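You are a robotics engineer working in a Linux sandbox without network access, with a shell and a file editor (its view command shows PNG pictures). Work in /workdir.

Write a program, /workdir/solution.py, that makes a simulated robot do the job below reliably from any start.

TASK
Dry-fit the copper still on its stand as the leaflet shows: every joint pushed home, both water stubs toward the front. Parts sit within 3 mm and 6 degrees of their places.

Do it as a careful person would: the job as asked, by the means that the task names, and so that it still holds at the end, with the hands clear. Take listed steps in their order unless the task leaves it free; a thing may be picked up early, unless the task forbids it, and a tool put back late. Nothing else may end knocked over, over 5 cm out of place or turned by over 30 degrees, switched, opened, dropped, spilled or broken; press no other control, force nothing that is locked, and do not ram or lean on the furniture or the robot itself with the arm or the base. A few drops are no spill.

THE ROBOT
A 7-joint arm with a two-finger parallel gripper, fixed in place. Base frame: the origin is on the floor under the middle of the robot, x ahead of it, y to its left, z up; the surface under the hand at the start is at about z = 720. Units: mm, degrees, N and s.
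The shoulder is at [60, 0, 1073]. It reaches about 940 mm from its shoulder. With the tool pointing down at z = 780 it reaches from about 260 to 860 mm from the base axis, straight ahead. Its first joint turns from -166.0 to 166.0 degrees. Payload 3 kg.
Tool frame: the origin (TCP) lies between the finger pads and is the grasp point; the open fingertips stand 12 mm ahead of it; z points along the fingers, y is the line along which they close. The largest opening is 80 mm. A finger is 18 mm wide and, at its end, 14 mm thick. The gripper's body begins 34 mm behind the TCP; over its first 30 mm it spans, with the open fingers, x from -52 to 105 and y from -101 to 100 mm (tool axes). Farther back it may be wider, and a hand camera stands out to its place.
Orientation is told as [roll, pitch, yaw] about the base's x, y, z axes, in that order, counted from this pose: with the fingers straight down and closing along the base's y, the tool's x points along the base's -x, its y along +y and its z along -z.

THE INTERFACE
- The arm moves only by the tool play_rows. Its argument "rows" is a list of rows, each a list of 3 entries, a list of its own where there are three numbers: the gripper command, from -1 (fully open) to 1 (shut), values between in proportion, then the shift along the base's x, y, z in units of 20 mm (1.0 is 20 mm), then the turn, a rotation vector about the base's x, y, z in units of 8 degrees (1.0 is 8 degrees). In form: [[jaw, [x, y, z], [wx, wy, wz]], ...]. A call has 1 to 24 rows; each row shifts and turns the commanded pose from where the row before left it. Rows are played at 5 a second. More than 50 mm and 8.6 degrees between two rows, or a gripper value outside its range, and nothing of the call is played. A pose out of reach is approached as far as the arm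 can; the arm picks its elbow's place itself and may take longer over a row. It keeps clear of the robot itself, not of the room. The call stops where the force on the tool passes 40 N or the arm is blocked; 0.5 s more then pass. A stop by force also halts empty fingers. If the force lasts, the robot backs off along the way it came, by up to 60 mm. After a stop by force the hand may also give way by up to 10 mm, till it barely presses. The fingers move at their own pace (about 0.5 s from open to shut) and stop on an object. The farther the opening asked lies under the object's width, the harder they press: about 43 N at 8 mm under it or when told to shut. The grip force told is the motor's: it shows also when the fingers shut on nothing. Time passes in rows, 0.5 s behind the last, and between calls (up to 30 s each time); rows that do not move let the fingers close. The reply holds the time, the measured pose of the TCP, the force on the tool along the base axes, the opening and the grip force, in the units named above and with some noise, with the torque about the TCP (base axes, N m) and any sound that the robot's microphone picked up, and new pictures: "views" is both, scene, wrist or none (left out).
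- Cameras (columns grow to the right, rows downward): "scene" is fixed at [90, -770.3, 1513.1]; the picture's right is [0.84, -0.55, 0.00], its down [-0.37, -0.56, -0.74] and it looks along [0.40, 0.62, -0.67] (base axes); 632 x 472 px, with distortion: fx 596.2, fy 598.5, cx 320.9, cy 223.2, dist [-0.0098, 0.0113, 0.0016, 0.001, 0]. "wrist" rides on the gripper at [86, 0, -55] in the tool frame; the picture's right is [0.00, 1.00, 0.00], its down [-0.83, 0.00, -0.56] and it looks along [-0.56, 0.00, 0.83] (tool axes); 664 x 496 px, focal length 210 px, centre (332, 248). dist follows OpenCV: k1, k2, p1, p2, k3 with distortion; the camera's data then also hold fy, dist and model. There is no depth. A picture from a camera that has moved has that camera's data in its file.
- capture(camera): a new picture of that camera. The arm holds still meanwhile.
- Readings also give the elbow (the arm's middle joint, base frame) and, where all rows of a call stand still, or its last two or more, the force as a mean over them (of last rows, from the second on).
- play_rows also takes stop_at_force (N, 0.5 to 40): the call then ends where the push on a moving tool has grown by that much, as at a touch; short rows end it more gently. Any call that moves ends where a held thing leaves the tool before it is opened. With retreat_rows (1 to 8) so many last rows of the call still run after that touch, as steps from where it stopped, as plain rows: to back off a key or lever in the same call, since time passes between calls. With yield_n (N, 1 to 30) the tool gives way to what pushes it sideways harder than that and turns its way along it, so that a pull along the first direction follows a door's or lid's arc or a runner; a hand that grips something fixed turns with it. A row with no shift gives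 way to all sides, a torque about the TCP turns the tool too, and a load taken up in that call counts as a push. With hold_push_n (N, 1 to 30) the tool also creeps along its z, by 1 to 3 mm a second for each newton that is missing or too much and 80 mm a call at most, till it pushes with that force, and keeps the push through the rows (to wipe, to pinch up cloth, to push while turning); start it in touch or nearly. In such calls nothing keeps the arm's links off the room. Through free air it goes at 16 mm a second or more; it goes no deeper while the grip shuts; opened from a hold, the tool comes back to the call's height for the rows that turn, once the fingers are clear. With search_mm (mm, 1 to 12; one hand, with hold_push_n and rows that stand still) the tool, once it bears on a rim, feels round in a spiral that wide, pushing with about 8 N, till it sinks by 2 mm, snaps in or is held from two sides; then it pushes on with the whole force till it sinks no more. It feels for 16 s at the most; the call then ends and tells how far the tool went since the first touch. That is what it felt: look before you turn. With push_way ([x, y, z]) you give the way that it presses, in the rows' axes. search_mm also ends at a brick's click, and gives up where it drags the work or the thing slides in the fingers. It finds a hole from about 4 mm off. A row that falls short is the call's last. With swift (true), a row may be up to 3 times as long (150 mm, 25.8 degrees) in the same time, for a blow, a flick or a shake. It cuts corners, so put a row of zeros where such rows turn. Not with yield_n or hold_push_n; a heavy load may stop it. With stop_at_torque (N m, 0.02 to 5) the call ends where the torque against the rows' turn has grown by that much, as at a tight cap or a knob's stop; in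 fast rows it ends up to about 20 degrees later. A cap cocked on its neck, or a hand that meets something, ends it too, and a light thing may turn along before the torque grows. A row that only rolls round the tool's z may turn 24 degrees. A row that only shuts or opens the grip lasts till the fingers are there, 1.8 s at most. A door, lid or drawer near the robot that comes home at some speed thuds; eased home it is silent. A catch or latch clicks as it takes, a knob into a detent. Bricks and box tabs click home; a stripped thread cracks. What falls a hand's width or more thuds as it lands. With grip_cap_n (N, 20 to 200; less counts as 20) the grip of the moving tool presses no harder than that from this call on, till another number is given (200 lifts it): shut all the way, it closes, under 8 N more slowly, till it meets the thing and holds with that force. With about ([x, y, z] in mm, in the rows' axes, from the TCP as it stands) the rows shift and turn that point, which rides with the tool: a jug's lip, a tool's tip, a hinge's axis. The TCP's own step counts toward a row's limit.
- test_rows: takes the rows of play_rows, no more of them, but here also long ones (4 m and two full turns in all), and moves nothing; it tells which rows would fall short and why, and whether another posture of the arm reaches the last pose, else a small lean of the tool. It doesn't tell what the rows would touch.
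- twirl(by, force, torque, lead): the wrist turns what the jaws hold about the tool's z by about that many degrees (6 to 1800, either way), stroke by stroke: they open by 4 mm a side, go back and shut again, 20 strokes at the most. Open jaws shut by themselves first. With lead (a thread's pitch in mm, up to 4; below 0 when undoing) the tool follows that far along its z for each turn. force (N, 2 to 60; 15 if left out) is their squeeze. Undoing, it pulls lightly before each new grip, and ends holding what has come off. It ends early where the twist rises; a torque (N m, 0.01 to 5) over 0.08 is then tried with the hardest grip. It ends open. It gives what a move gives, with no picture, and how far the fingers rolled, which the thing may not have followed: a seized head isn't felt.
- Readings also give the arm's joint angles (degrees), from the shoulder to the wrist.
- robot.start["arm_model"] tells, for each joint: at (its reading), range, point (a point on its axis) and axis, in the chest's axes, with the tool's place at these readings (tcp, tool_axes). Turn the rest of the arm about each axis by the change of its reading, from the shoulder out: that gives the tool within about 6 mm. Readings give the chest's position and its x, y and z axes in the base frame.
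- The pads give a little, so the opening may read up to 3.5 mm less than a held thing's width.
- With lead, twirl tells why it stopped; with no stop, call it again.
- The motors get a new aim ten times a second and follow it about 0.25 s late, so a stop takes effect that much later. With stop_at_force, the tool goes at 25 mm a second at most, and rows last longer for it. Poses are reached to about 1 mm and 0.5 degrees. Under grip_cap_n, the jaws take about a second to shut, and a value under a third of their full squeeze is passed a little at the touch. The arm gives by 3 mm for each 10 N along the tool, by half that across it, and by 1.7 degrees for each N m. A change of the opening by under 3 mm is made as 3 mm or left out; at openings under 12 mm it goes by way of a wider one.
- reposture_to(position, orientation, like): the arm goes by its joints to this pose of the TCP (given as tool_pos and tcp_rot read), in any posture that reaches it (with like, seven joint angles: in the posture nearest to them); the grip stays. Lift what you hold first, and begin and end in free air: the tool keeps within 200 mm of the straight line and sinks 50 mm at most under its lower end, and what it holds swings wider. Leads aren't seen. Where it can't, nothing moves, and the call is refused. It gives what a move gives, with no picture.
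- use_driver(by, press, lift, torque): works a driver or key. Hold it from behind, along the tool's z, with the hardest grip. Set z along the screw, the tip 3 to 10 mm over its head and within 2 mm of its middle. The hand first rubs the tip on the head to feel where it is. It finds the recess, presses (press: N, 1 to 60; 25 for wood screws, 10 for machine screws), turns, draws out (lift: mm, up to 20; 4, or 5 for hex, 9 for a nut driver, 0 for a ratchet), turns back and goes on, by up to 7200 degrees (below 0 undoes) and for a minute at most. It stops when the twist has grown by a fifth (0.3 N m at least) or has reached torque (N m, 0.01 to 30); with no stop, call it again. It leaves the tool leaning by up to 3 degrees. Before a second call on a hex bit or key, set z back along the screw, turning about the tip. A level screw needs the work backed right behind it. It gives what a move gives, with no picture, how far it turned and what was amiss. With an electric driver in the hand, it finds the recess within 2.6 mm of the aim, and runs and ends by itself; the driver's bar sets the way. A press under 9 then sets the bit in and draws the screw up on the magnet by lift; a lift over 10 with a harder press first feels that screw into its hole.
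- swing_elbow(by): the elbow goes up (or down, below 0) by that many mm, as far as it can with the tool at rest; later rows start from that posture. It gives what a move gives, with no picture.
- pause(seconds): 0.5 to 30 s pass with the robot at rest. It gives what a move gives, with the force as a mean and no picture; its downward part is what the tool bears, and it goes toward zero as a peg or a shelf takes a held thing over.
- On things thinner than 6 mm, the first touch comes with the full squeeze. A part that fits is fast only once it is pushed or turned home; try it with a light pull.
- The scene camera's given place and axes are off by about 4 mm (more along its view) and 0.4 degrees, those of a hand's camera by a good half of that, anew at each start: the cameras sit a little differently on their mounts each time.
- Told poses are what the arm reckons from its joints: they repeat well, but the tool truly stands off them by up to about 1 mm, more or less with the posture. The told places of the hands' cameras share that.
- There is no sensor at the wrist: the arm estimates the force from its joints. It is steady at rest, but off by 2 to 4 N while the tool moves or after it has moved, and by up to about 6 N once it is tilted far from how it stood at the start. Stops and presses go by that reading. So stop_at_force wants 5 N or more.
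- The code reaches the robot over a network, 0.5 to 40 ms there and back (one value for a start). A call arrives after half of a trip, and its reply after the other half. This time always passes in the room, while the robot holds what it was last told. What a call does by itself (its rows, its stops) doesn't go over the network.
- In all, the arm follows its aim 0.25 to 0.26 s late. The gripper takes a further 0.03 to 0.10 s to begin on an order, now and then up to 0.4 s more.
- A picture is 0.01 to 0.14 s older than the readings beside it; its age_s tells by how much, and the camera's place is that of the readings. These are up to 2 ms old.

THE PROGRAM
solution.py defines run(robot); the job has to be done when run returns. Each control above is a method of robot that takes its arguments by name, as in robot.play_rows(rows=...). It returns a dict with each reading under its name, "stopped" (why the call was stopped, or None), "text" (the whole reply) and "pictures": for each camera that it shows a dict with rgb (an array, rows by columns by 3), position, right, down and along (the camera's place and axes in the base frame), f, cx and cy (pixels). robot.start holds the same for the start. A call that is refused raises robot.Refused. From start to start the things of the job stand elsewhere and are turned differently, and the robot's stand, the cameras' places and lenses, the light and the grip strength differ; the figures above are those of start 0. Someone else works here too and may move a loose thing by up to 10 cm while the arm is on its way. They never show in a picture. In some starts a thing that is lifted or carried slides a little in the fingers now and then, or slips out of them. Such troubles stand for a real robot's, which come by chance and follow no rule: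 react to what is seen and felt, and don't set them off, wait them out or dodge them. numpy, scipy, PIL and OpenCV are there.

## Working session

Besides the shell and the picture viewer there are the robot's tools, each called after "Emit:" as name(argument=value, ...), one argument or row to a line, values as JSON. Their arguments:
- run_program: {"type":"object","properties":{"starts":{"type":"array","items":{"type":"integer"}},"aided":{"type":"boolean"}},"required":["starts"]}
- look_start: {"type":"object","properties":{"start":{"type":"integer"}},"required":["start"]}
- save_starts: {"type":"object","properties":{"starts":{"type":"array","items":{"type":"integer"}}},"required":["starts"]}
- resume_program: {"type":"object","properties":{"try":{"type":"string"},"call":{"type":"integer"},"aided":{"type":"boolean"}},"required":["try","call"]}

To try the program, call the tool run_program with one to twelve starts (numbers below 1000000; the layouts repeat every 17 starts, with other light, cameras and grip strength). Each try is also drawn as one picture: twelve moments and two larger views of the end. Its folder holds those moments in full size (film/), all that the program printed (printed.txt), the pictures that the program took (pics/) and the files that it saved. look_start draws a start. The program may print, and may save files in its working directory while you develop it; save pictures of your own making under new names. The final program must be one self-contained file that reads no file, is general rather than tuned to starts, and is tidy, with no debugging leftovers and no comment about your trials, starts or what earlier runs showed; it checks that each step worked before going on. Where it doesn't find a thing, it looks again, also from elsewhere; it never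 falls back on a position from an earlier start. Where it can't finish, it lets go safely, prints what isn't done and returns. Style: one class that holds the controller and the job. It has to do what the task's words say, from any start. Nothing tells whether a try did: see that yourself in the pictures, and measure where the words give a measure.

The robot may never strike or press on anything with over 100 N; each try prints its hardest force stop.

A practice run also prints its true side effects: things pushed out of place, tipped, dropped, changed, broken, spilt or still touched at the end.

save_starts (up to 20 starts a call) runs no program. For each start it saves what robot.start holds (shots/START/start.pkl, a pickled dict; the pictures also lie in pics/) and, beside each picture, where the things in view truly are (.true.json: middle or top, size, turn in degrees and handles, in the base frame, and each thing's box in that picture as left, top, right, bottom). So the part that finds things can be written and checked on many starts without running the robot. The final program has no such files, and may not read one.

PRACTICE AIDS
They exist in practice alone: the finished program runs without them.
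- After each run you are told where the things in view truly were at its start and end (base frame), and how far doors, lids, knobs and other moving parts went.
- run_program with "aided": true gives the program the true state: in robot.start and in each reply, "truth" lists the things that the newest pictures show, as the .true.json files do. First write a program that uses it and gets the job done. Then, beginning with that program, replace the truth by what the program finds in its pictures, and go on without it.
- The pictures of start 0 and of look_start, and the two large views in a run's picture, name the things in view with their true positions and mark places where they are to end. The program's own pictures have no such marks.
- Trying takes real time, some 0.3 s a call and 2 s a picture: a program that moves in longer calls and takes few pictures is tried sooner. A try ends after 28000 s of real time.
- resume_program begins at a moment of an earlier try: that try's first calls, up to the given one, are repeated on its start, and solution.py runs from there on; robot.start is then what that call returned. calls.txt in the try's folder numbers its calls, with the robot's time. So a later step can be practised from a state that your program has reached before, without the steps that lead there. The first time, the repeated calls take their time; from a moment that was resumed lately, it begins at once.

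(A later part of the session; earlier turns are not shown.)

```bash
cd /workdir; cat dev/src/20_see.py dev/src/30_kit.py dev/src/35_parts.py
```

```text
    # ---------------------------------------------------------------- pictures and outlines

    def view(self, picture, reading):
        """A wrist picture with the tool's pose, as brightness and two colour differences."""
        left, _, right = np.linalg.svd(np.c_[picture["right"], picture["down"], picture["along"]])
        tool = shift(reading["tool_pos"])
        tool[:3, :3] = left @ right @ CAMERA_MOUNT[:3, :3].T
        rgb = picture["rgb"].astype(np.float32)
        rgb *= 110 / max(rgb[:300].mean(), 30)
        image = cv2.GaussianBlur(rgb @ np.float32([[.33, 1.1, .3], [.45, -1.1, .3], [.22, 0, -.6]]), (0, 0), 0.5)
        grain = np.median(norm(image[:300, 1:] - image[:300, :-1], axis=2))
        return Record(tool=tool, rgb=rgb, image=image, faint=2.5 + 0.8 * grain, opening=reading["width"],
                      focus=picture["f"], centre=np.array([picture["cx"], picture["cy"]]) - 0.5,
                      held=self.carried())

    def carried(self):
        """What the hand holds, as a list of bodies with their poses in the tool's frame."""
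        return [(SHAPES[self.held.kind], self.held.in_hand)] if self.held else []

    def snap(self):
        return self.view(self.robot.capture(camera="wrist")["pictures"]["wrist"], self.reading)

    def project(self, view, points):
        """Pixels, depths and whether the points are inside the picture."""
        local = apply(inv(view.tool @ self.mount), points)
        depth = np.maximum(local[..., 2:], 1)
        pixels = local[..., :2] / depth * view.focus + view.centre
        inside = (local[..., 2] > 15) & ((pixels > 4) & (pixels < 2 * view.centre - 4)).all(-1)
        return pixels, depth, inside

    @staticmethod
    def behind_boxes(points, eye, boxes, grow):
        rays = (eye - points)[:, None]
        rays = np.where(abs(rays) < 1e-9, 1e-9, rays)
        a, b = (boxes[:, 0] - grow - points[:, None]) / rays, (boxes[:, 1] + grow - points[:, None]) / rays
        enter, leave = np.minimum(a, b).max(2), np.maximum(a, b).min(2)
        return ((enter < leave) & (leave > 0.003) & (enter < 1)).any(1)

    def behind_hand(self, view, points):
        to_tool = inv(view.tool)
        boxes = np.concatenate([HAND_BOXES[:1], self.finger_boxes(view.opening)])
        points, eye = apply(to_tool, points), self.mount[:3, 3]
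        return np.any([self.behind_boxes(points, eye, boxes, 0.8)] + [self.behind(*held, points, eye) for held in view.held], 0)

    def behind(self, body, pose, points, eye):
        """Which points a body hides from the eye."""
        hidden = self.behind_boxes(apply(inv(pose), points), apply(inv(pose), eye), body.boxes, -0.2)
        for shell in body.lathes:
            to_shell = inv(pose @ shell.frame)
            start = apply(to_shell, points)
            ray = apply(to_shell, eye) - start
            length = norm(ray, axis=1, keepdims=True)
            ray /= length
            radius, height = shell.profile[:, 0] - 0.4, shell.profile[:, 1].copy()
            height[[0, -1]] += 0.15, -0.15
            rise = np.maximum(np.diff(height), 1e-3)
            slope = np.diff(radius) / rise
            here, change = radius[:-1] + slope * (start[:, 2:] - height[:-1]), slope * ray[:, 2:]
            a = (ray[:, :2] ** 2).sum(1, keepdims=True) - change ** 2 + 1e-12
            b = (ray[:, :2] * start[:, :2]).sum(1, keepdims=True) - here * change
            root = b * b - a * ((start[:, :2] ** 2).sum(1, keepdims=True) - here ** 2)
            for side in (1, -1):
                far = (side * np.sqrt(np.maximum(root, 0)) - b) / a
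                share = (start[:, 2:] + far * ray[:, 2:] - height[:-1]) / rise
                hidden |= ((root > 0) & (far > 0.3) & (far < length) & (share >= 0) & (share <= 1)).any(1)
        return hidden

    def outline(self, body, pose, eye, spacing):
        """Points on a body's visible edges, with tangents, outward directions and polarity.

        The polarity is 1 at a bore's edge (darker inside), -1 at the rim round it and 0 elsewhere.
        """
        pieces = []

        def add(frame, points, tangents, outward, polarity):
            tangents, outward = (np.broadcast_to(v, points.shape) @ frame[:3, :3].T for v in (tangents, outward))
            pieces.append((apply(frame, points), tangents, outward, np.full(len(points), polarity)))

        def add_line(frame, a, b, outward):
            count = int(np.clip(norm(b - a) / spacing, 1, 40))
            add(frame, a + (np.arange(count)[:, None] + 0.5) / count * (b - a), b - a, outward, 0)

        for shell in body.lathes:
            frame, profile = pose @ shell.frame, shell.profile
            seen_from = apply(inv(frame), eye)
            rings = {i: (*corner, 0) for i, corner in enumerate(profile) if i not in shell.smooth}
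            for end, bore, side in ((0, shell.bores[0], -1), (len(profile) - 1, shell.bores[1], 1)):
                if bore and side * (seen_from[2] - profile[end, 1]) > 0:
                    rings[end], rings[-1 - end] = (*profile[end], -1), (bore, profile[end, 1], 1)
            for radius, height, polarity in rings.values():
                around = np.linspace(0, 2 * np.pi, int(np.clip(2 * np.pi * radius / spacing, 10, 90)), endpoint=False)
                outward = np.c_[np.cos(around), np.sin(around), 0 * around]
                add(frame, outward * radius + height * Z, np.cross(Z, outward), outward, polarity)
            for (r0, z0), (r1, z1) in zip(profile, profile[1:]):
                if z1 - z0 > 3:
                    cosine = (r0 + (r1 - r0) / (z1 - z0) * (seen_from[2] - z0)) / (norm(seen_from[:2]) + 1e-9)
                    for side in (1, -1) if abs(cosine) < 1 else ():
                        around = np.arctan2(seen_from[1], seen_from[0]) + side * np.arccos(cosine)
                        outward = np.array([np.cos(around), np.sin(around), 0])
                        add_line(frame, outward * r0 + z0 * Z, outward * r1 + z1 * Z, outward)
        for (x0, y0, _), (x1, y1, top) in body.boxes:
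            corners = np.array([(x0, y0, top), (x1, y0, top), (x1, y1, top), (x0, y1, top)])
            for a, b in zip(corners, np.roll(corners, 1, 0)):
                add_line(pose, a, b, np.cross(Z, b - a))
        points, *rest = (np.concatenate(column) for column in zip(*pieces))
        seen = ~self.behind(body, pose, points, eye)
        return [column[seen] for column in (points, *rest)]

    def edges(self, body, pose, view, reach, others):
        """Looks across the outline, `reach` pixels either way, for edges in the picture."""
        camera = view.tool @ self.mount
        eye = camera[:3, 3]
        middle = apply(pose, body.points.mean(0))
        points, tangents, outward, polarity = self.outline(body, pose, eye, max(1.5, 3 * norm(eye - middle) / view.focus))
        pixels, depth, seen = self.project(view, points)
        seen &= ~self.behind_hand(view, points)
        for other, other_pose in others:
            if seen.any():
                seen[seen] = ~self.behind(other, other_pose, points[seen], eye)
        if seen.sum() < 5:
            return None
        share = seen.mean()
        points, tangents, outward, polarity, pixels, depth = (
            column[seen] for column in (points, tangents, outward, polarity, pixels, depth))
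        slope = (view.focus * camera[:3, :2].T - (pixels - view.centre)[..., None] * camera[:3, 2]) / depth[..., None]
        along = (slope @ tangents[..., None])[..., 0]
        along /= norm(along, axis=1, keepdims=True) + 1e-9
        across = along[:, ::-1] * (1, -1)
        across *= np.where(np.einsum("ni,nij,nj->n", across, slope, outward) < 0, -1, 1)[:, None]
        offsets = np.arange(-reach - 1, reach + 1.1, 0.5)
        profile = 0
        for side in (-1, 0, 1):
            where = np.float32((pixels + side * along)[:, None] + offsets[:, None] * across[:, None])
            profile += cv2.remap(view.image, where, None, cv2.INTER_CUBIC, borderMode=cv2.BORDER_REPLICATE) / 3
        change = profile[:, 2:] - profile[:, :-2]
        strength = norm(change, axis=2)
        before, here, after = strength[:, :-2], strength[:, 1:-1], strength[:, 2:]
        peak = (here > before) & (here >= after)
        weight = peak * (here ** 2 / (here ** 2 + view.faint ** 2)) ** 2
        weight *= np.where(polarity[:, None] * change[:, 1:-1, 0] < 0, 0.1, 1)
        place = offsets[2:-2] + peak * 0.25 * (before - after) / np.minimum(before - 2 * here + after, -1e-6)
        return Record(points=points, pixels=pixels, polarity=polarity, place=place, weight=weight, view=view, share=share,
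                      gain=np.einsum("ni,nij->nj", across, slope))

    @staticmethod
    def match(found, expected, blur):
        """For each outline point the edge near its expected offset, and how sure that is."""
        near = found.weight * np.exp(-0.5 * ((found.place - expected[:, None]) / blur) ** 2)
        total = near.sum(1)
        return (near * found.place).sum(1) / (total + 1e-9), total / (total + 0.15) * found.weight.max(1)

    def fit(self, body, pose, views, spread, frame=None, blurs=(3, 1.6, 0.9, 0.6), others=(), prior=None,
            calibrate=False):
        """Fits a body's pose to the pictures; returns it with the share of the outline that is seen.

        `spread` tells how far the pose may stray from `prior` along and about the axes of `frame`.
        With `calibrate` the camera's place on the hand is fitted too.
        """
        frame = shift(pose[:3, 3]) if frame is None else frame
        prior = pose if prior is None else prior
        stiffness = np.r_[spread, (4, 4, 4, 0.5, 0.5, 0.5)][:12 if calibrate else 6] ** -2.0
        for blur in blurs:
            seen = [self.edges(body, pose, view, int(2 * blur + 2), others) for view in views]
            seen = [found for found in seen if found]
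            if not seen:
                return pose, 0.0
            stray = np.concatenate(difference(np.eye(4), inv(frame) @ pose @ inv(prior) @ frame))
            if calibrate:
                stray = np.r_[stray, np.concatenate(difference(np.eye(4), inv(CAMERA_MOUNT) @ self.mount))]
            for found in seen:
                movers = [(frame, 1)] + [(found.view.tool @ self.mount, -1)] * calibrate
                found.rows = np.hstack([sign * effect @ mover[:3, :3] for mover, sign in movers for effect in (
                    found.gain, np.radians(np.cross(found.points - mover[:3, 3], found.gain)))])
            step = np.zeros(len(stiffness))
            for _ in range(5):
                matrix, vector = np.diag(stiffness), -stiffness * stray
                for found in seen:
                    offset, weight = self.match(found, found.rows @ step, blur)
                    weighted = found.rows.T * weight / max(blur, 1) ** 2
                    matrix, vector = matrix + weighted @ found.rows, vector + weighted @ offset
                step = np.linalg.solve(matrix, vector)
            pose = frame @ shift(step[:3]) @ turn(step[3:6]) @ inv(frame) @ pose
            if calibrate:
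                self.mount = self.mount @ shift(step[6:9]) @ turn(step[9:])
        hits = [(found.weight * np.exp(-(found.place - (found.rows @ step)[:, None]) ** 2)).max(1) for found in seen]
        return pose, np.concatenate(hits).mean()

    def viewpoints(self, point, distance, azimuth, slant, off_axis=(25, 10, 40)):
        """Tool poses from which the camera sees a point, those nearest the wish first.

        The camera looks along `azimuth` and `slant` degrees off the vertical; the point lies
        `off_axis` degrees from the fingers' direction.
        """
        options = []
        for swing, lean, (rank, off), farther in product(range(-180, 180, 20), (0, -15, 15, 30), enumerate(off_axis),
                                                        (1, 1.3, 1.7)):
            cost = abs(swing) / 30 + abs(lean) / 15 + rank * 0.7 + 5 * (farther - 1)
            options.append((cost, azimuth + swing, slant + lean, off, distance * farther))
        for _, way, lean, off, far in sorted(options):
            eye = apply(shift(point) @ turn(Z, way) @ turn(Y, -lean), far * Z)
            yield shift(eye) @ turn(Z, way) @ turn(Y, off - lean) @ FINGERS_DOWN @ shift(-self.mount[:3, 3])

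    def look_from(self, poses, margin=25):
        """Goes to the first of these poses that is free and in reach, and takes a picture."""
        cloud = self.obstacles()
        hand = np.concatenate([HAND_BOXES, self.finger_boxes(self.opening)])
        for pose in poses:
            if norm(pose[:3, 3] - 207 * pose[:3, 2] - self.shoulder) > 795 or self.gap(pose, hand, cloud) < margin:
                continue
            for joints in self.postures(pose):
                if self.all_gap(joints, cloud) >= margin:
                    self.travel(joints)
                    self.play([], rest=1)
                    return self.snap()
        raise Setback("no place to look from")

    def look_across(self, points):
        """Pictures of some points from both sides of the hand's place, to which it comes back."""
        home, cloud, views = self.aim, self.obstacles(), []
        lens = vars(self.lens) | dict(opening=self.reading["width"], held=self.carried())

        def handicap(pose):
            view = Record(**lens | dict(tool=pose))
            offset = (inv(home) @ pose)[:3, 3]
            seen = self.project(view, points)[2] & ~self.behind_hand(view, points)
            return abs(abs(offset[1]) - 40) / 50 + norm(offset[::2]) / 120 - 2 * seen.mean()

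        for side in (1, -1):
            options = [shift(up * Z) @ home @ shift((0, side * across, -back))
                       for across, back, up in product((0, 20, 40, 60), (0, 30, 60, 90), (0, 35))]
            pose = next((pose for pose in sorted(options, key=handicap) if self.is_free([home, pose], 12, cloud)), home)
            self.glide(home, pose, rest=2)
            views.append(self.snap())
        self.glide(home)
        return views

    # ---------------------------------------------------------------- finding the kit

    @staticmethod
    def top_view(picture, level, grid):
        """A picture laid out on the level plane, and where it is valid."""
        local = (np.dstack([*grid, 0 * grid[0] + level]) - picture["position"]) @ np.c_[
            picture["right"], picture["down"], picture["along"]]
        flat = local[..., :2] / np.maximum(local[..., 2:], 1)
        square = np.minimum((flat ** 2).sum(2, keepdims=True), 4)
        k1, k2 = picture.get("dist", (0, 0))[:2]
        pixels = flat * (1 + k1 * square + k2 * square ** 2) * (picture["f"], picture.get("fy", picture["f"]))
        pixels += picture["cx"], picture["cy"]
        rows, columns = picture["rgb"].shape[:2]
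        valid = (square[..., 0] < 4) & (local[..., 2] > 50) & ((pixels > 0) & (pixels < (columns, rows))).all(2)
        if "dist" not in picture:
            valid &= pixels[..., 1] < picture["cy"] + 55
        image = cv2.remap(cv2.blur(picture["rgb"], (3, 3)), np.float32(pixels), None, cv2.INTER_LINEAR)
        return np.float32(image) + 5, np.float32(valid)

    def spot_kit(self, pictures, level=732, cell=8):
        """The rough pose of the green board with its dark stand on the wooden table, and its score."""
        grid = np.meshgrid(np.arange(-600, 1300, cell), np.arange(-1200, 1200, cell))
        layers = np.zeros((3, *grid[0].shape), np.float32)
        for picture in pictures:
            image, valid = self.top_view(picture, level, grid)
            redness = np.log(image[..., 0] / image[..., 1])
            light = np.log(image.sum(2) / max(picture["rgb"].sum(2).mean(), 1))
            layers += np.stack([np.clip(redness, -0.2, 0.3), np.clip(light, -1, 0.2), 0 * light + 1]) * valid
        offsets = np.dstack(np.meshgrid(*[np.arange(-64, 65) * cell] * 2))

        def mean_in(layer, local, box, inner, outer):
            distance = np.maximum(box[0][:2] - local, local - box[1][:2]).max(2)
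            kernel = np.float32((distance > inner) & (distance < outer))
            total, count = (cv2.filter2D(layers[i], -1, kernel / kernel.sum(), borderType=cv2.BORDER_CONSTANT)
                            for i in (layer, 2))
            return total / (count + 0.1)

        best = (-np.inf, None)
        for yaw in range(-180, 180, 4):
            local = offsets @ turn(Z, yaw)[:2, :2]
            green = mean_in(0, local, BOARD, 0, 35) - mean_in(0, local, BOARD, -45, 0)
            dark = mean_in(1, local, PLATE, 0, 30) - mean_in(1, local, PLATE, -45, 0)
            score = green + 0.5 * np.clip(dark, -1, 0.8 * np.maximum(green, 0) + 0.15)
            at = np.unravel_index(score.argmax(), score.shape)
            best = max(best, (score[at], shift((grid[0][at], grid[1][at], level)) @ turn(Z, yaw)), key=lambda b: b[0])
        return best[1], best[0]

    def find_kit(self, look_round):
        """Finds the board; looks round from high up where the first pictures do not show it well."""
        pictures = list(self.robot.start["pictures"].values())
        for way in (None, 0, 60, -60, 120, -120)[look_round:]:
            if way is not None:
                self.look_from([turn(Z, way) @ shift((430, 0, 1200)) @ FINGERS_DOWN], margin=0)
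                pictures += [self.robot.capture(camera=name)["pictures"][name] for name in ("wrist", "scene")]
            kit, score = self.spot_kit(pictures)
            if score > 0.15:
                self.kit = kit
                return
        raise Setback("the kit board was not found")

    def overview(self, swing=0):
        """Pictures of the table from above the tallest part, along its front and back along its rear."""
        spots = [(x, -90, 0) for x in (-450, -225, 0, 225, 450)] + [(x, 140, 0) for x in (400, 135, -135, -400)]
        side = -1 if apply(inv(self.kit), self.tool[:3, 3])[0] > 0 else 1
        return [self.look_from(self.viewpoints(spot, 410, bearing(self.kit[:3, 1]) + swing, 12, (14, 25)))
                for spot in apply(self.kit, np.multiply(spots, (side, 1, 1)))]

    def calibrate(self, views):
        """Fits the kit's pose and the camera's place on the hand together."""
        self.kit, quality = self.fit(STAND, self.kit, views, (30, 30, 10, 0.02, 0.02, 5), blurs=(8, *CLOSE_BLURS),
                                     calibrate=True)
        return quality

    # ---------------------------------------------------------------- finding the parts

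    @staticmethod
    def support(spots):
        """The height of what carries a part at these places of the kit."""
        level = np.full(spots.shape[:-1], float(TABLE_LEVEL))
        for low, high in STAND.boxes[::-1]:
            level[((spots[..., :2] > low[:2]) & (spots[..., :2] < high[:2])).all(-1)] = high[2]
        return level

    def colour_maps(self, views):
        """For each view, how much its pixels look like copper, yellow cloth and paper, and which are usable."""
        layers = []
        for view in views:
            logs = np.log(cv2.GaussianBlur(view.rgb, (0, 0), 0.8) + 6)
            camera = view.tool @ self.mount
            pixels = np.dstack(np.meshgrid(*map(np.arange, logs.shape[1::-1])))
            rays = np.dstack([(pixels - view.centre) / view.focus, np.ones(logs.shape[:2])])
            free = ~self.behind_hand(view, apply(camera, 300 * rays[::4, ::4]).reshape(-1, 3))
            free = cv2.resize(np.uint8(free.reshape(rays[::4, ::4].shape[:2])), logs.shape[1::-1])
            local = inv(self.kit) @ camera
            rays = rays @ local[:3, :3].T
            spots = local[:3, 3] - rays * local[2, 3] / np.minimum(rays[..., 2:], -0.05)
            ground = self.support(spots)
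            near = (abs(spots[..., 0]) < 560) & (abs(spots[..., 1] + 35) < 200) & (free > 0)
            layers.append((logs[..., :2] - logs[..., 1:], ground, near, cv2.erode(free, np.ones((9, 9)))))
        for level in (TABLE_LEVEL, 0, PLATE[1][2]):
            if level not in self.tones:
                self.tones[level] = np.median(np.vstack([hue[near & (ground == level)] for hue, ground, near, _ in layers]), 0)
        maps = []
        for hue, ground, _, free in layers:
            usual = sum((ground == level) * tone[0] for level, tone in self.tones.items())
            wood = self.tones[TABLE_LEVEL]
            cloth = np.clip((hue[..., 1] - hue[..., 0] - wood[1] + wood[0] - 0.3) / 0.15, 0, 1)
            copper = np.clip((hue[..., 0] - cv2.dilate(usual, np.ones((5, 5))) - 0.03) / 0.1, 0, 1) * (1 - cloth)
            paper = np.clip((wood[0] - hue[..., 0] - 0.08) / 0.08, 0, 1) * (ground == TABLE_LEVEL)
            maps.append(np.float32(np.dstack([np.log(np.dstack([copper, cloth, paper]) + 0.15), 0 * free + 1]) * free[..., None]))
        return maps

    def carve(self, views):
        """How surely each cell of the space over the table is copper, cloth or paper in all the views."""
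        volume = np.zeros((*SPACE_CELLS[::-1], 4), np.float32)
        for view, colours in zip(views, self.colour_maps(views)):
            lens = np.array([(view.focus, 0, view.centre[0]), (0, view.focus, view.centre[1]), (0, 0, 1)])
            to_pixel = lens @ (inv(view.tool @ self.mount) @ self.kit @ shift(SPACE_CORNER))[:3] * (CELL, CELL, CELL, 1)
            for level, sheet in enumerate(volume):
                plane = np.c_[to_pixel[:, :2], to_pixel[:, 2:] @ (level, 1)]
                sheet += cv2.warpPerspective(colours, plane, SPACE_CELLS[:2], flags=cv2.INTER_LINEAR | cv2.WARP_INVERSE_MAP)
        seen = volume[..., 3:]
        return ((np.exp(volume[..., :3] / np.maximum(seen, 1)) - 0.15) * (seen > 1.9)).transpose(3, 2, 1, 0)

    @staticmethod
    def likeness(copper, kind, pose, places):
        """How well a part fills the carved copper, and leaves the space round it empty, at these cells."""
        score = 0
        for points, weight in zip(TEMPLATES[kind], (1, -1)):
            points = apply(pose, points)
            cells = np.rint(points[(points[:, 2] > points[:, 2].min() + (weight < 0) * 8) & (points[:, 2] < 125)] / CELL)
            at = np.ravel_multi_index(places.T, copper.shape)[:, None] + np.int32(cells @ copper.strides / copper.itemsize)
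            score = score + weight * copper.take(at, mode="clip").mean(1)
        return score

    def candidates(self, copper, kind, count):
        """The likeliest poses of a kind of part."""
        solid = np.float32(copper[..., 2:].max(2) > 0.45)
        spots = np.argwhere(cv2.morphologyEx(cv2.dilate(solid, np.ones((2, 2))), cv2.MORPH_CLOSE, np.ones((13, 13))))
        local = np.c_[spots * CELL + SPACE_CORNER[:2], np.zeros(len(spots))]
        level = self.support(local)
        found = []
        for pose in [turn(Z, yaw) @ rest for rest, yaws in RESTS[kind] for yaw in yaws]:
            turned, lean = apply(pose, SHAPES[kind].points), angle(pose[:3, 2], Z)
            pose = shift(-np.r_[turned.mean(0)[:2], turned[:, 2].min()]) @ pose
            local[:, 2] = TABLE_LEVEL if 1 < lean < 45 else level
            if kind == "stub" and lean > 45:
                local[norm(local[:, None, :2] - CRADLES[:, :2], axis=2).min(1) < 15, 2] = CRADLE_LEVEL
            scores = self.likeness(copper, kind, pose, np.c_[spots, np.int32(np.rint((local[:, 2] - SPACE_CORNER[2]) / CELL))])
            for _ in range(4):
                best = scores.argmax()
                found.append((scores[best], local[best].copy(), pose))
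                scores[norm(local[:, :2] - local[best, :2], axis=1) < 20] = -1
        chosen = []
        for score, place, pose in sorted(found, key=lambda entry: -entry[0]):
            rivals = [other for _, spot, other in chosen if norm(spot[:2] - place[:2]) < 20]
            if len(rivals) < (4 if kind == "tee" else 2) and all(norm(difference(pose, other)[1]) > 35 for other in rivals):
                chosen.append((score, place, pose))
            if len(chosen) == count:
                break
        return [(score, self.kit @ shift(place) @ pose) for score, place, pose in chosen]

    def scenery(self, without=None):
        """The bodies that may hide a part, with their poses."""
        return [(SOCKET, self.kit)] + [(SHAPES[part.kind], part.pose) for part in self.parts
                                       if part is not without and part is not self.held]

    def fit_resting(self, kind, pose, views, others, blurs=(2.2, 1.4, 0.9, 0.6)):
        """Fits a part that rests on the board, on the table or on both."""
        body = SHAPES[kind]
        middle = apply(pose, body.points.mean(0))
        others = [(other, at) for other, at in others if norm(apply(at, other.points.mean(0)) - middle) < 190]
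        frame = shift(middle) @ turn(Z, bearing(pose[:3, 0 if kind == "swan neck" else 2]))
        spin = 25 if kind in KEYED else 0.001
        if kind == "swan neck":
            spread = (8, 8, 4, 0.2, 8, spin)
        elif abs(pose[2, 2]) < 0.7:
            spread = (8, 8, 0.7, spin, 0.2, 25)
        else:
            spread = (8, 8, 4, 8, 8, spin) if kind in ("boiler", "cone") else (8, 8, 0.7, 0.2, 0.2, spin)
        pose, quality = self.fit(body, pose, views, spread, frame, blurs, others)
        return self.steadied(kind, pose), quality

    def steadied(self, kind, pose):
        """A resting pose without the slight lean that a flat support or a cradle rules out."""
        middle = apply(pose, SHAPES[kind].points.mean(0))
        cradled = kind == "stub" and norm(apply(self.kit, CRADLES) - middle, axis=1).min() < 20
        for axis, limit in ((Z, 2.5), (self.kit[:3, 1], 15 * cradled), (-self.kit[:3, 1], 15 * cradled)):
            if angle(pose[:3, 2], axis) < limit:
                return aligning(pose[:3, 2], axis, middle) @ pose
        return pose

    def fit_tee(self, pose, views, others):
        """Fits a tee, trying its branch all round."""
        fits = [self.fit_resting("tee", pose @ turn(Z, roll), views, others) for roll in range(0, 360, 45)]
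        return max(fits, key=lambda fit: fit[1])

    def find_parts(self, views, kinds):
        """Looks for these parts among the copper that the known ones do not account for."""
        copper, cloth, paper = map(np.ascontiguousarray, self.carve(views))
        self.note_clutter(cloth, paper)

        def strike_out(part):
            cells = (apply(inv(self.kit) @ part.pose, SHAPES[part.kind].points) - SPACE_CORNER) / CELL
            patch = np.zeros(copper.shape[:2], np.uint8)
            cv2.fillConvexPoly(patch, cv2.convexHull(np.int32(cells[:, 1::-1].round())), 1)
            copper[cv2.dilate(patch, np.ones((5, 5))) > 0] = 0

        for part in self.parts:
            strike_out(part)
        copper[paper[..., 0] > 0.5] = 0
        for kind in sorted(kinds, key=SEARCH_ORDER.index):
            best = Record(score=FOUND)
            log = []  #D
            for tried, (likeness, pose) in enumerate(self.candidates(copper, kind, 40)):
                if tried >= 6 and best.score > SURE + (tried < 14) * 0.2:
                    break
                pose, quality = self.fit_resting(kind, pose, views, self.scenery())
                log.append((likeness + 2 * quality, likeness, quality, pose))  #D
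                if likeness + 2 * quality > best.score:
                    best = Record(kind=kind, pose=pose, score=likeness + 2 * quality, placed=False, doubted=False,
                                  renewed=False, misses=0)
            self.log.append((kind, log))  #D
            if best.score > FOUND:
                if kind == "tee":
                    best.pose = self.fit_tee(best.pose, views, self.scenery())[0]
                    log.append((best.score+.001, 0, 0, best.pose))  #D
                self.parts.append(best)
                strike_out(best)

    def note_clutter(self, cloth, paper):
        """Keeps the cloth, and the leaflet that leans back from its foot, as obstacles."""
        foot = cv2.morphologyEx(np.uint8(paper[..., 0] > 0.5), cv2.MORPH_OPEN, np.ones((5, 5)))
        foot[:, :int((BOARD[1][1] - SPACE_CORNER[1]) / CELL)] = 0
        foot[:, -25:] = 0
        edge = np.array([(x, row.argmax(), 0) for x, row in enumerate(foot) if row.any()][::3]).reshape(-1, 1, 3) * CELL
        sheet = edge + np.arange(0, 330, 10)[:, None] * (0, 0.5, 0.866)
        folds = np.argwhere(cloth[::2, ::2, :16:2] > 0.7) * 2 * CELL
        found = apply(self.kit, np.vstack([sheet.reshape(-1, 3), folds]) + SPACE_CORNER)
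        self.clutter = np.vstack([self.clutter, found[cKDTree(self.clutter).query(found)[0] > 6]])
```

```bash
cd /workdir; cat dev/src/40_plan.py; cat dev/src/50_handle.py | head -180
```

```text
    # ---------------------------------------------------------------- planning grasps

    @staticmethod
    def rolled_up(pose):
        """A round part's pose, turned about its axis so that its x axis points as far up as it can."""
        return pose @ turn(Z, bearing(pose[2])) if abs(pose[2, 2]) < 0.7 else pose

    @staticmethod
    def spins(kind, pose):
        """The turns about a part's axis at which a hold is tried."""
        start = round(bearing(pose[2])) if abs(pose[2, 2]) < 0.7 else 0
        return (0, 180) if kind == "swan neck" else range(start, start + 360, 15)

    @staticmethod
    def holds(kind, axes):
        """The ways to hold a part whose axis has to point these ways in turn, with the least they cost."""
        tilts = (0,) if kind == "boiler" else TILTS
        for roll, tilt, side in product(ROLLS.get(kind, [0]), tilts, (-1, 1)):
            lean = turn(X, roll) @ turn(Y, side * tilt)
            leans = np.array([abs(angle(axis, Z) - angle(lean[:3, 2], Z)) for axis in axes])
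            if leans.max() > 95 or (side > 0 and not tilt % 180):
                continue
            for (rank, (point, width)), short in product(enumerate(HOLDS[kind]), (0, 4, 8) if 25 < tilt < 155 else [0]):
                cost = 0.15 * rank + short / 10
                yield Record(cost=cost, least=cost + ((leans / 80) ** 2).sum(), width=width, opening=min(80, width + 22),
                             pose=shift(point) @ lean @ FINGERS_DOWN @ shift(-short * Z))

    def crowding(self, poses, opening, cloud):
        """A cost for how close the hand comes to things at these poses; infinite where it would touch."""
        hand = fingers = 35
        for pose in poses:
            hand = min(hand, self.gap(pose, HAND_BOXES, cloud))
            fingers = min(fingers, self.gap(pose, self.finger_boxes(opening), cloud)) if hand > 5 else 0
            if fingers < 1.5:
                return np.inf
        return 4 * max(0, 1 - hand / 22) ** 2 + 2 * max(0, 1 - fingers / 6) ** 2

    def way(self, corners, hold, cloud):
        """A way of the hand through three poses, with the fingers shut at the second, and a first guess of its cost."""
        tool = corners[1]
        cost = self.crowding([tool], hold.opening, cloud) if tool[2, 2] < 0.1 else np.inf
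        if np.isfinite(cost):
            sweep = self.gap(tool, self.finger_boxes(hold.opening, hold.width), cloud)
            cost += max(0, 1 - sweep / 3) ** 2 if sweep > 1 else np.inf
        lean = (angle(tool[:3, 2], -Z) / 80) ** 2
        return Record(cost=cost + lean, lean=lean, corners=corners, opening=hold.opening, joints=None)

    def work_out(self, way, cloud):
        """Finds the best posture from which the arm follows a way, and the way's whole cost."""
        if way.joints is not None or not np.isfinite(way.cost):
            return
        path = self.line(*way.corners, spacing=25)
        crowding = max(way.cost, way.lean + self.crowding(path, way.opening, cloud))
        way.cost = np.inf
        if np.isfinite(crowding) and all(norm(pose[:3, 3] - 207 * pose[:3, 2] - self.shoulder) < 800 for pose in path):
            for joints in self.postures(path[0]):
                passed = self.follow(joints, path)
                room = 0 if passed is None else self.arm_gap(passed, cloud).min()
                if room > 10:
                    cost = crowding + 0.4 * max(map(self.awkwardness, passed)) + 3 * max(0, 1 - room / 40) ** 2
                    if cost < way.cost:
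                        way.cost, way.joints = cost, joints

    def clears_part(self, kind, grip, hold):
        """Whether the hand can come in and shut on the part with its pads alone touching it."""
        own = PART_CLOUDS[kind]
        return (self.gap(grip, HAND_BOXES, own, False) > 4
                and self.gap(grip, self.finger_boxes(hold.width + 2), own, False) > 0
                and self.gap(grip @ shift(-20 * Z), self.finger_boxes(hold.opening), own, False) > 3)

    def ways_to_pick(self, kind, pose, hold, spins, cloud):
        ways = {}
        for spin in spins:
            grip = turn(Z, spin) @ hold.pose
            tool = pose @ grip
            way = self.way([tool @ shift(-HOVER * Z), tool, shift(LIFTS.get(kind, 35) * Z) @ tool], hold, cloud)
            if np.isfinite(way.cost) and self.clears_part(kind, grip, hold):
                ways[spin] = way
        return ways

    def ways_to_place(self, seat, hold, spins, cloud):
        tools = {spin: seat.pose @ turn(Z, spin) @ hold.pose for spin in spins}
        ways = {spin: self.way([shift(seat.out * (seat.gates[0] + 15)) @ tool, tool, tool @ shift(-HOVER * Z)], hold, cloud)
                for spin, tool in tools.items()}
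        return {spin: way for spin, way in ways.items() if np.isfinite(way.cost)}

    def best_pair(self, picks, places, surcharge, limit, cloud):
        """The cheapest pair of a way to pick and a way to place that costs less than the limit."""
        best = None
        for least, a, b in sorted((picks[a].cost + places[b].cost + surcharge(b - a), a, b) for a, b in product(picks, places)):
            if least + 0.8 >= limit:
                break
            for way in picks[a], places[b]:
                if picks[a].cost + places[b].cost + surcharge(b - a) < limit:
                    self.work_out(way, cloud)
            cost = picks[a].cost + places[b].cost + surcharge(b - a)
            if cost < limit:
                best, limit = Record(cost=cost, pick=picks[a], place=places[b], spin=b - a), cost
        return best

    def plan(self, part, seat, limit=12.0):
        """The cheapest way to take a part from where it is to a seat, or None."""
        cloud, best = self.obstacles(without=[part]), None
        poses = [part.pose]
        if part.kind in REVERSIBLE:
            poses.append(part.pose @ shift(SHAPES[part.kind].points[:, 2].max() * Z) @ UPSIDE_DOWN)
            poses = [self.rolled_up(pose) for pose in poses if pose[2, 2] > -0.7]
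        trials = [(hold, pose) for pose in poses for hold in self.holds(part.kind, (pose[:3, 2], seat.pose[:3, 2]))]

        def surcharge(spin):
            return seat.keyed * (spin != 0) * (1.5 + abs(wrap(spin)) / 60)

        for hold, pose in sorted(trials, key=lambda trial: trial[0].least):
            if hold.least + 0.8 > limit:
                break
            spins = self.spins(part.kind, pose)
            places = self.ways_to_place(seat, hold, spins, cloud)
            picks = self.ways_to_pick(part.kind, pose, hold, spins, cloud) if places else {}
            pair = self.best_pair(picks, places, surcharge, limit - hold.cost, cloud)
            if pair:
                best, limit = pair, pair.cost + hold.cost
                best.cost, best.hold, best.pose = limit, hold, pose
        return best

    def plan_nudge(self, part, goal):
        """The cheapest way to grip a part where it is and turn or shift it a little, to the goal."""
        cloud, best, limit = self.obstacles(without=[part]), None, 12.0
        motion = goal @ inv(part.pose)
        for hold in sorted(self.holds(part.kind, [part.pose[:3, 2]]), key=lambda hold: hold.least):
            if hold.least + 0.4 > limit:
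                break
            for way in self.ways_to_pick(part.kind, part.pose, hold, self.spins(part.kind, part.pose), cloud).values():
                hover, tool, _ = way.corners
                way.corners = [hover, tool, motion @ tool, motion @ hover]
                if way.cost + hold.cost + 0.4 < limit:
                    self.work_out(way, cloud)
                    if way.cost + hold.cost < limit:
                        limit = way.cost + hold.cost
                        best = Record(cost=limit, hold=hold, pose=part.pose, pick=way)
        return best

    def free_seats(self, part, rest):
        """Places on the board where a part can be set down in a given way, the roomiest first."""
        cloud, points, seats = self.obstacles(without=[part]), SHAPES[part.kind].points[::5], []
        turned = apply(rest, points)
        rest = shift(-np.r_[turned.mean(0)[:2], turned[:, 2].min()]) @ rest
        yaws = range(0, 360, 45) if part.kind in KEYED or abs(rest[2, 2]) < 0.7 else [0]
        for x, y, yaw in product(range(-375, 376, 50), range(-160, 101, 40), yaws):
            pose = shift((x, y, 0)) @ turn(Z, yaw) @ rest
            if not self.support(apply(pose, points)).any():
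                room = cloud.query(apply(self.kit @ pose, points), distance_upper_bound=80)[0].min(initial=80)
                distance = norm(apply(self.kit, (x, y, 0))[:2] - self.shoulder[:2])
                seat = Record(pose=self.kit @ pose, out=Z, gates=(25,), keyed=False)
                seats += [(abs(distance - 480) / 5 - room, seat)] * bool(room > 15)
        return [seat for _, seat in sorted(seats, key=lambda entry: entry[0])]

    # ---------------------------------------------------------------- measuring closely

    @staticmethod
    def surface(part):
        return apply(part.pose, SHAPES[part.kind].points[::7])

    @staticmethod
    def top(part):
        """The upper end of a standing part's axis."""
        return apply(part.pose, (part.pose[2, 2] > 0) * SHAPES[part.kind].points[:, 2].max() * Z)

    def fit_placed(self, part, pose, views, askew=False):
        """Fits a part of the still, which stands straight or, if `askew`, may be caught on a rim."""
        body, others = SHAPES[part.kind], self.scenery(part)
        if part.kind == "pipe":
            frame = shift(apply(self.kit, SOCKET_AT + 40.3 * Z))
            standing = frame @ turn(Z, bearing(self.kit[:3, 0]))
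            fits = [self.fit(PIPE_TOP, start, views, (0.001, 0.001, 1, 2, 2, 0.001), frame, (9, *CLOSE_BLURS), others)
                    for start in (standing, shift(standing[:3, 3] - pose[:3, 3]) @ pose)]
            return max(fits, key=lambda fit: fit[1])
        lean = 6 if askew else {"tee": 1.5, "jacket": 1, "swan neck": 1.5}.get(part.kind, 0.1)
        frame = shift(apply(pose, body.points.mean(0))) @ turn(Z, bearing(pose[:3, 0 if part.kind in KEYED else 2]))
        if abs(pose[2, 2]) < 0.5:
            spread = (2, 2, 2, 0.001, 3, 8)
        else:
            spread = (2, 2, 2, 0.2 if part.kind == "swan neck" else lean, lean, 8 if part.kind in KEYED else 0.001)
        return self.fit(body, pose, views, spread, frame, CLOSE_BLURS, others)

    def measure(self, part, views):
        """Fits a known part to close pictures; tells how much of its outline is where it should be."""
        if part.placed:
            pose, quality = self.fit_placed(part, part.pose, views)
        else:
            pose, quality = self.fit_resting(part.kind, part.pose, views, self.scenery(part), CLOSE_BLURS)
        self.say("measure", part.kind, quality, *difference(part.pose, pose), part=(part.kind, pose))  #D
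        if quality > SEEN:
            part.pose = pose
        return quality

    def is_gone(self, part, views, within=380):
        """Whether the pictures show a part's place well, and the part is not there."""
        body, others, telling = SHAPES[part.kind], self.scenery(part), []
        middle = self.surface(part).mean(0)
        for view in views:
            eye = (view.tool @ self.mount)[:3, 3]
            found = norm(eye - middle) < within and self.edges(body, part.pose, view, 3, others)
            if found and found.share > 0.6:
                telling.append(view)
        if not telling:
            return False
        quality = self.fit(body, part.pose, telling, (1, 1, 0.5, 0.1, 0.1, 0.1), None, (1.6, 0.9, 0.6), others)[1]
        if quality < 0.36: self.say("is_gone?", part.kind, quality, len(telling))  #D
        return quality < GONE

    def fit_in_hand(self, pose, views, spread, blurs=(2, 1.2, 0.8, 0.6), frame=np.eye(4)):
        riding = [Record(**vars(view) | dict(tool=np.eye(4), held=[])) for view in views]
        return self.fit(SHAPES[self.held.kind], pose, riding, spread, frame, blurs)

    def follow_slide(self, views, least):
        """Takes over the held part's new place in the hand if it has slid by more than `least` mm."""
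        part, down = self.held, -self.tool[2, :3] * (1, 0, 1)
        kept = self.fit_in_hand(part.looked, views, (0.1,) * 6)[1]
        fits = [self.fit_in_hand(part.looked, views, SLIDING, blurs) for blurs in (CLOSE_BLURS[2:], (9, 6, *CLOSE_BLURS))]
        fits += [self.fit_in_hand(slide @ part.looked, views, SLIDING, CLOSE_BLURS)
                 for slide in (shift(5 * down), shift(11 * down), turn(Y, -9), turn(Y, 9))]
        pose, quality = max(fits, key=lambda fit: fit[1])
        slide, points = pose @ inv(part.looked), apply(part.looked, SHAPES[part.kind].points)
        self.say("held", part.kind, kept, quality, *difference(part.looked, pose), "all", tuple(fit[1] for fit in fits))  #D
        if quality > kept + 0.06 and norm(apply(slide, points) - points, axis=1).max() > least:
            part.in_hand, part.looked = slide @ part.in_hand, pose
            self.say("SLID", *difference(np.eye(4), slide))  #D

    # ---------------------------------------------------------------- picking up and setting down

    def probe(self, *poses, force, pace=0.8):
        """Feels its way along poses; tells whether it got there without meeting that much force."""
        return self.play(self.paced(poses, pace), rest=1, stop_at_force=force)

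    def has_room(self, poses, opening, cloud):
        """Whether the hand can go through these poses without touching anything."""
        hand = np.concatenate([HAND_BOXES, self.finger_boxes(opening)])
        return (all(self.gap(pose, hand, cloud) > 0 for pose in poses)
                and self.follow(self.joints, self.line(self.tool, *poses)) is not None)

    def grip(self, part, plan):
        """Measures a part from close by and shuts the fingers on it."""
        part.pose, hold = plan.pose, plan.hold
        self.opening = hold.opening
        self.travel(plan.pick.joints)
        grip = inv(part.pose) @ plan.pick.corners[1]
        views = self.look_across(self.surface(part))
        part.doubted = self.measure(part, views) < SEEN
        for other in self.parts:
            if other is not part and not other.placed and not other.renewed and self.is_gone(other, views):
                other.doubted = True
        if any(other.doubted for other in self.parts):
            raise Setback("a part is no longer where it was")
        cloud, sweep = self.obstacles(without=[part]), self.finger_boxes(hold.opening, hold.width)
        grip = max((shift(along * Z) @ grip for along in (0, -1, 1, -2, 2)),
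                   key=lambda grip: min(1.2, self.gap(part.pose @ grip, sweep, cloud)))
        tool = part.pose @ grip
        if not self.has_room([tool @ shift(-30 * Z), tool], hold.opening, cloud):
            raise Setback(f"no room for the hand at the {part.kind}")
        self.settle(tool @ shift(-30 * Z))
        part.doubted = True
        if not self.probe(tool, force=8, pace=5):
            raise Setback(f"the fingers met something on the way to the {part.kind}")
        self.settle(tool)
        self.set_fingers(0)
        self.say("gripped", self.reading["width"], hold.width, *difference(tool, self.tool))  #D
        if abs(self.reading["width"] - hold.width) > 3.5 or self.reading["width"] < 1:
            raise Setback(f"the fingers did not shut well on the {part.kind}")
        step, spin = difference(np.eye(4), inv(self.tool) @ tool)
        part.in_hand = part.looked = moved(np.eye(4), step * (1, 0, 1), spin * Y) @ inv(grip)
        self.held, part.width, part.doubted = part, self.reading["width"], False

    def pick(self, part, plan):
        """Grips a part, notes how it looks in the hand and lifts it."""
        self.grip(part, plan)
        views = [self.snap()]
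        self.follow_slide(views, 2.5)
        part.looked = self.fit_in_hand(part.in_hand, views, SLIDING)[0]
        self.glide(shift(LIFTS.get(part.kind, 35) * Z) @ self.aim, pace=8)

    def let_go(self):
        """Opens the fingers and draws the hand back."""
        part, self.held = self.held, None
        part.pose = self.tool @ part.in_hand
        self.set_fingers(part.width + 23)
        self.glide(self.aim @ shift(-HOVER * Z), pace=12)

    def swing(self, goal, lift=1.5):
        """Lifts the held part a little and turns it about its own origin to the goal's bearing."""
        part = self.held
        start = self.aim @ part.in_hand
        goal = shift((start[2, 3] - goal[2, 3]) * Z) @ goal
        self.glide(*[shift(lift * Z) @ between(start, goal, share) @ inv(part.in_hand) for share in np.linspace(0, 1, 12)],
                   pace=8)

    def twist(self, part, degrees):
        """Turns a loose standing part about its own axis, if the hand can."""
        goal = part.pose @ turn(Z, degrees)
        plan = self.plan_nudge(part, goal)
        if plan:
            self.grip(part, plan)
            self.swing(shift(part.pose[:3, 3] - goal[:3, 3]) @ goal)
            self.probe(shift(-2 * Z) @ self.aim, force=6)
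            self.let_go()

    def set_down(self, rests):
        """Puts the held part on a free place of the board, resting in one of these ways."""
        part, cloud = self.held, self.obstacles()
        hold = Record(pose=inv(part.in_hand), width=part.width, opening=min(80, part.width + 22))
        for seat in (seat for rest in rests for seat in self.free_seats(part, rest)[:25]):
            ways = self.ways_to_place(seat, hold, self.spins(part.kind, seat.pose), cloud)
            for way in sorted(ways.values(), key=lambda way: way.cost)[:3]:
                self.work_out(way, cloud)
                if np.isfinite(way.cost):
                    self.travel(way.joints)
                    self.follow_slide([self.snap()], 0.8)
                    tool = way.corners[1] @ inv(hold.pose) @ inv(part.in_hand)
                    self.settle(shift(25 * Z) @ tool)
                    self.probe(shift(-6 * Z) @ tool, force=6, pace=2)
                    self.let_go()
                    return
        raise Setback(f"no place to put the {part.kind} down")

    # ---------------------------------------------------------------- making the joints

    def height(self, tool, out):
        """How far the tool is from a pose, against the way in."""
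        return np.dot(self.tool[:3, 3] - tool[:3, 3], out)

    def line_up(self, index, spin):
        """Measures a step's seat and the held part; returns the seat and the tool's pose there."""
        seat, part = self.seat(index), self.held
        views = self.look_across(self.mouth(seat))
        for base in seat.bases:
            self.measure(base, views)
```

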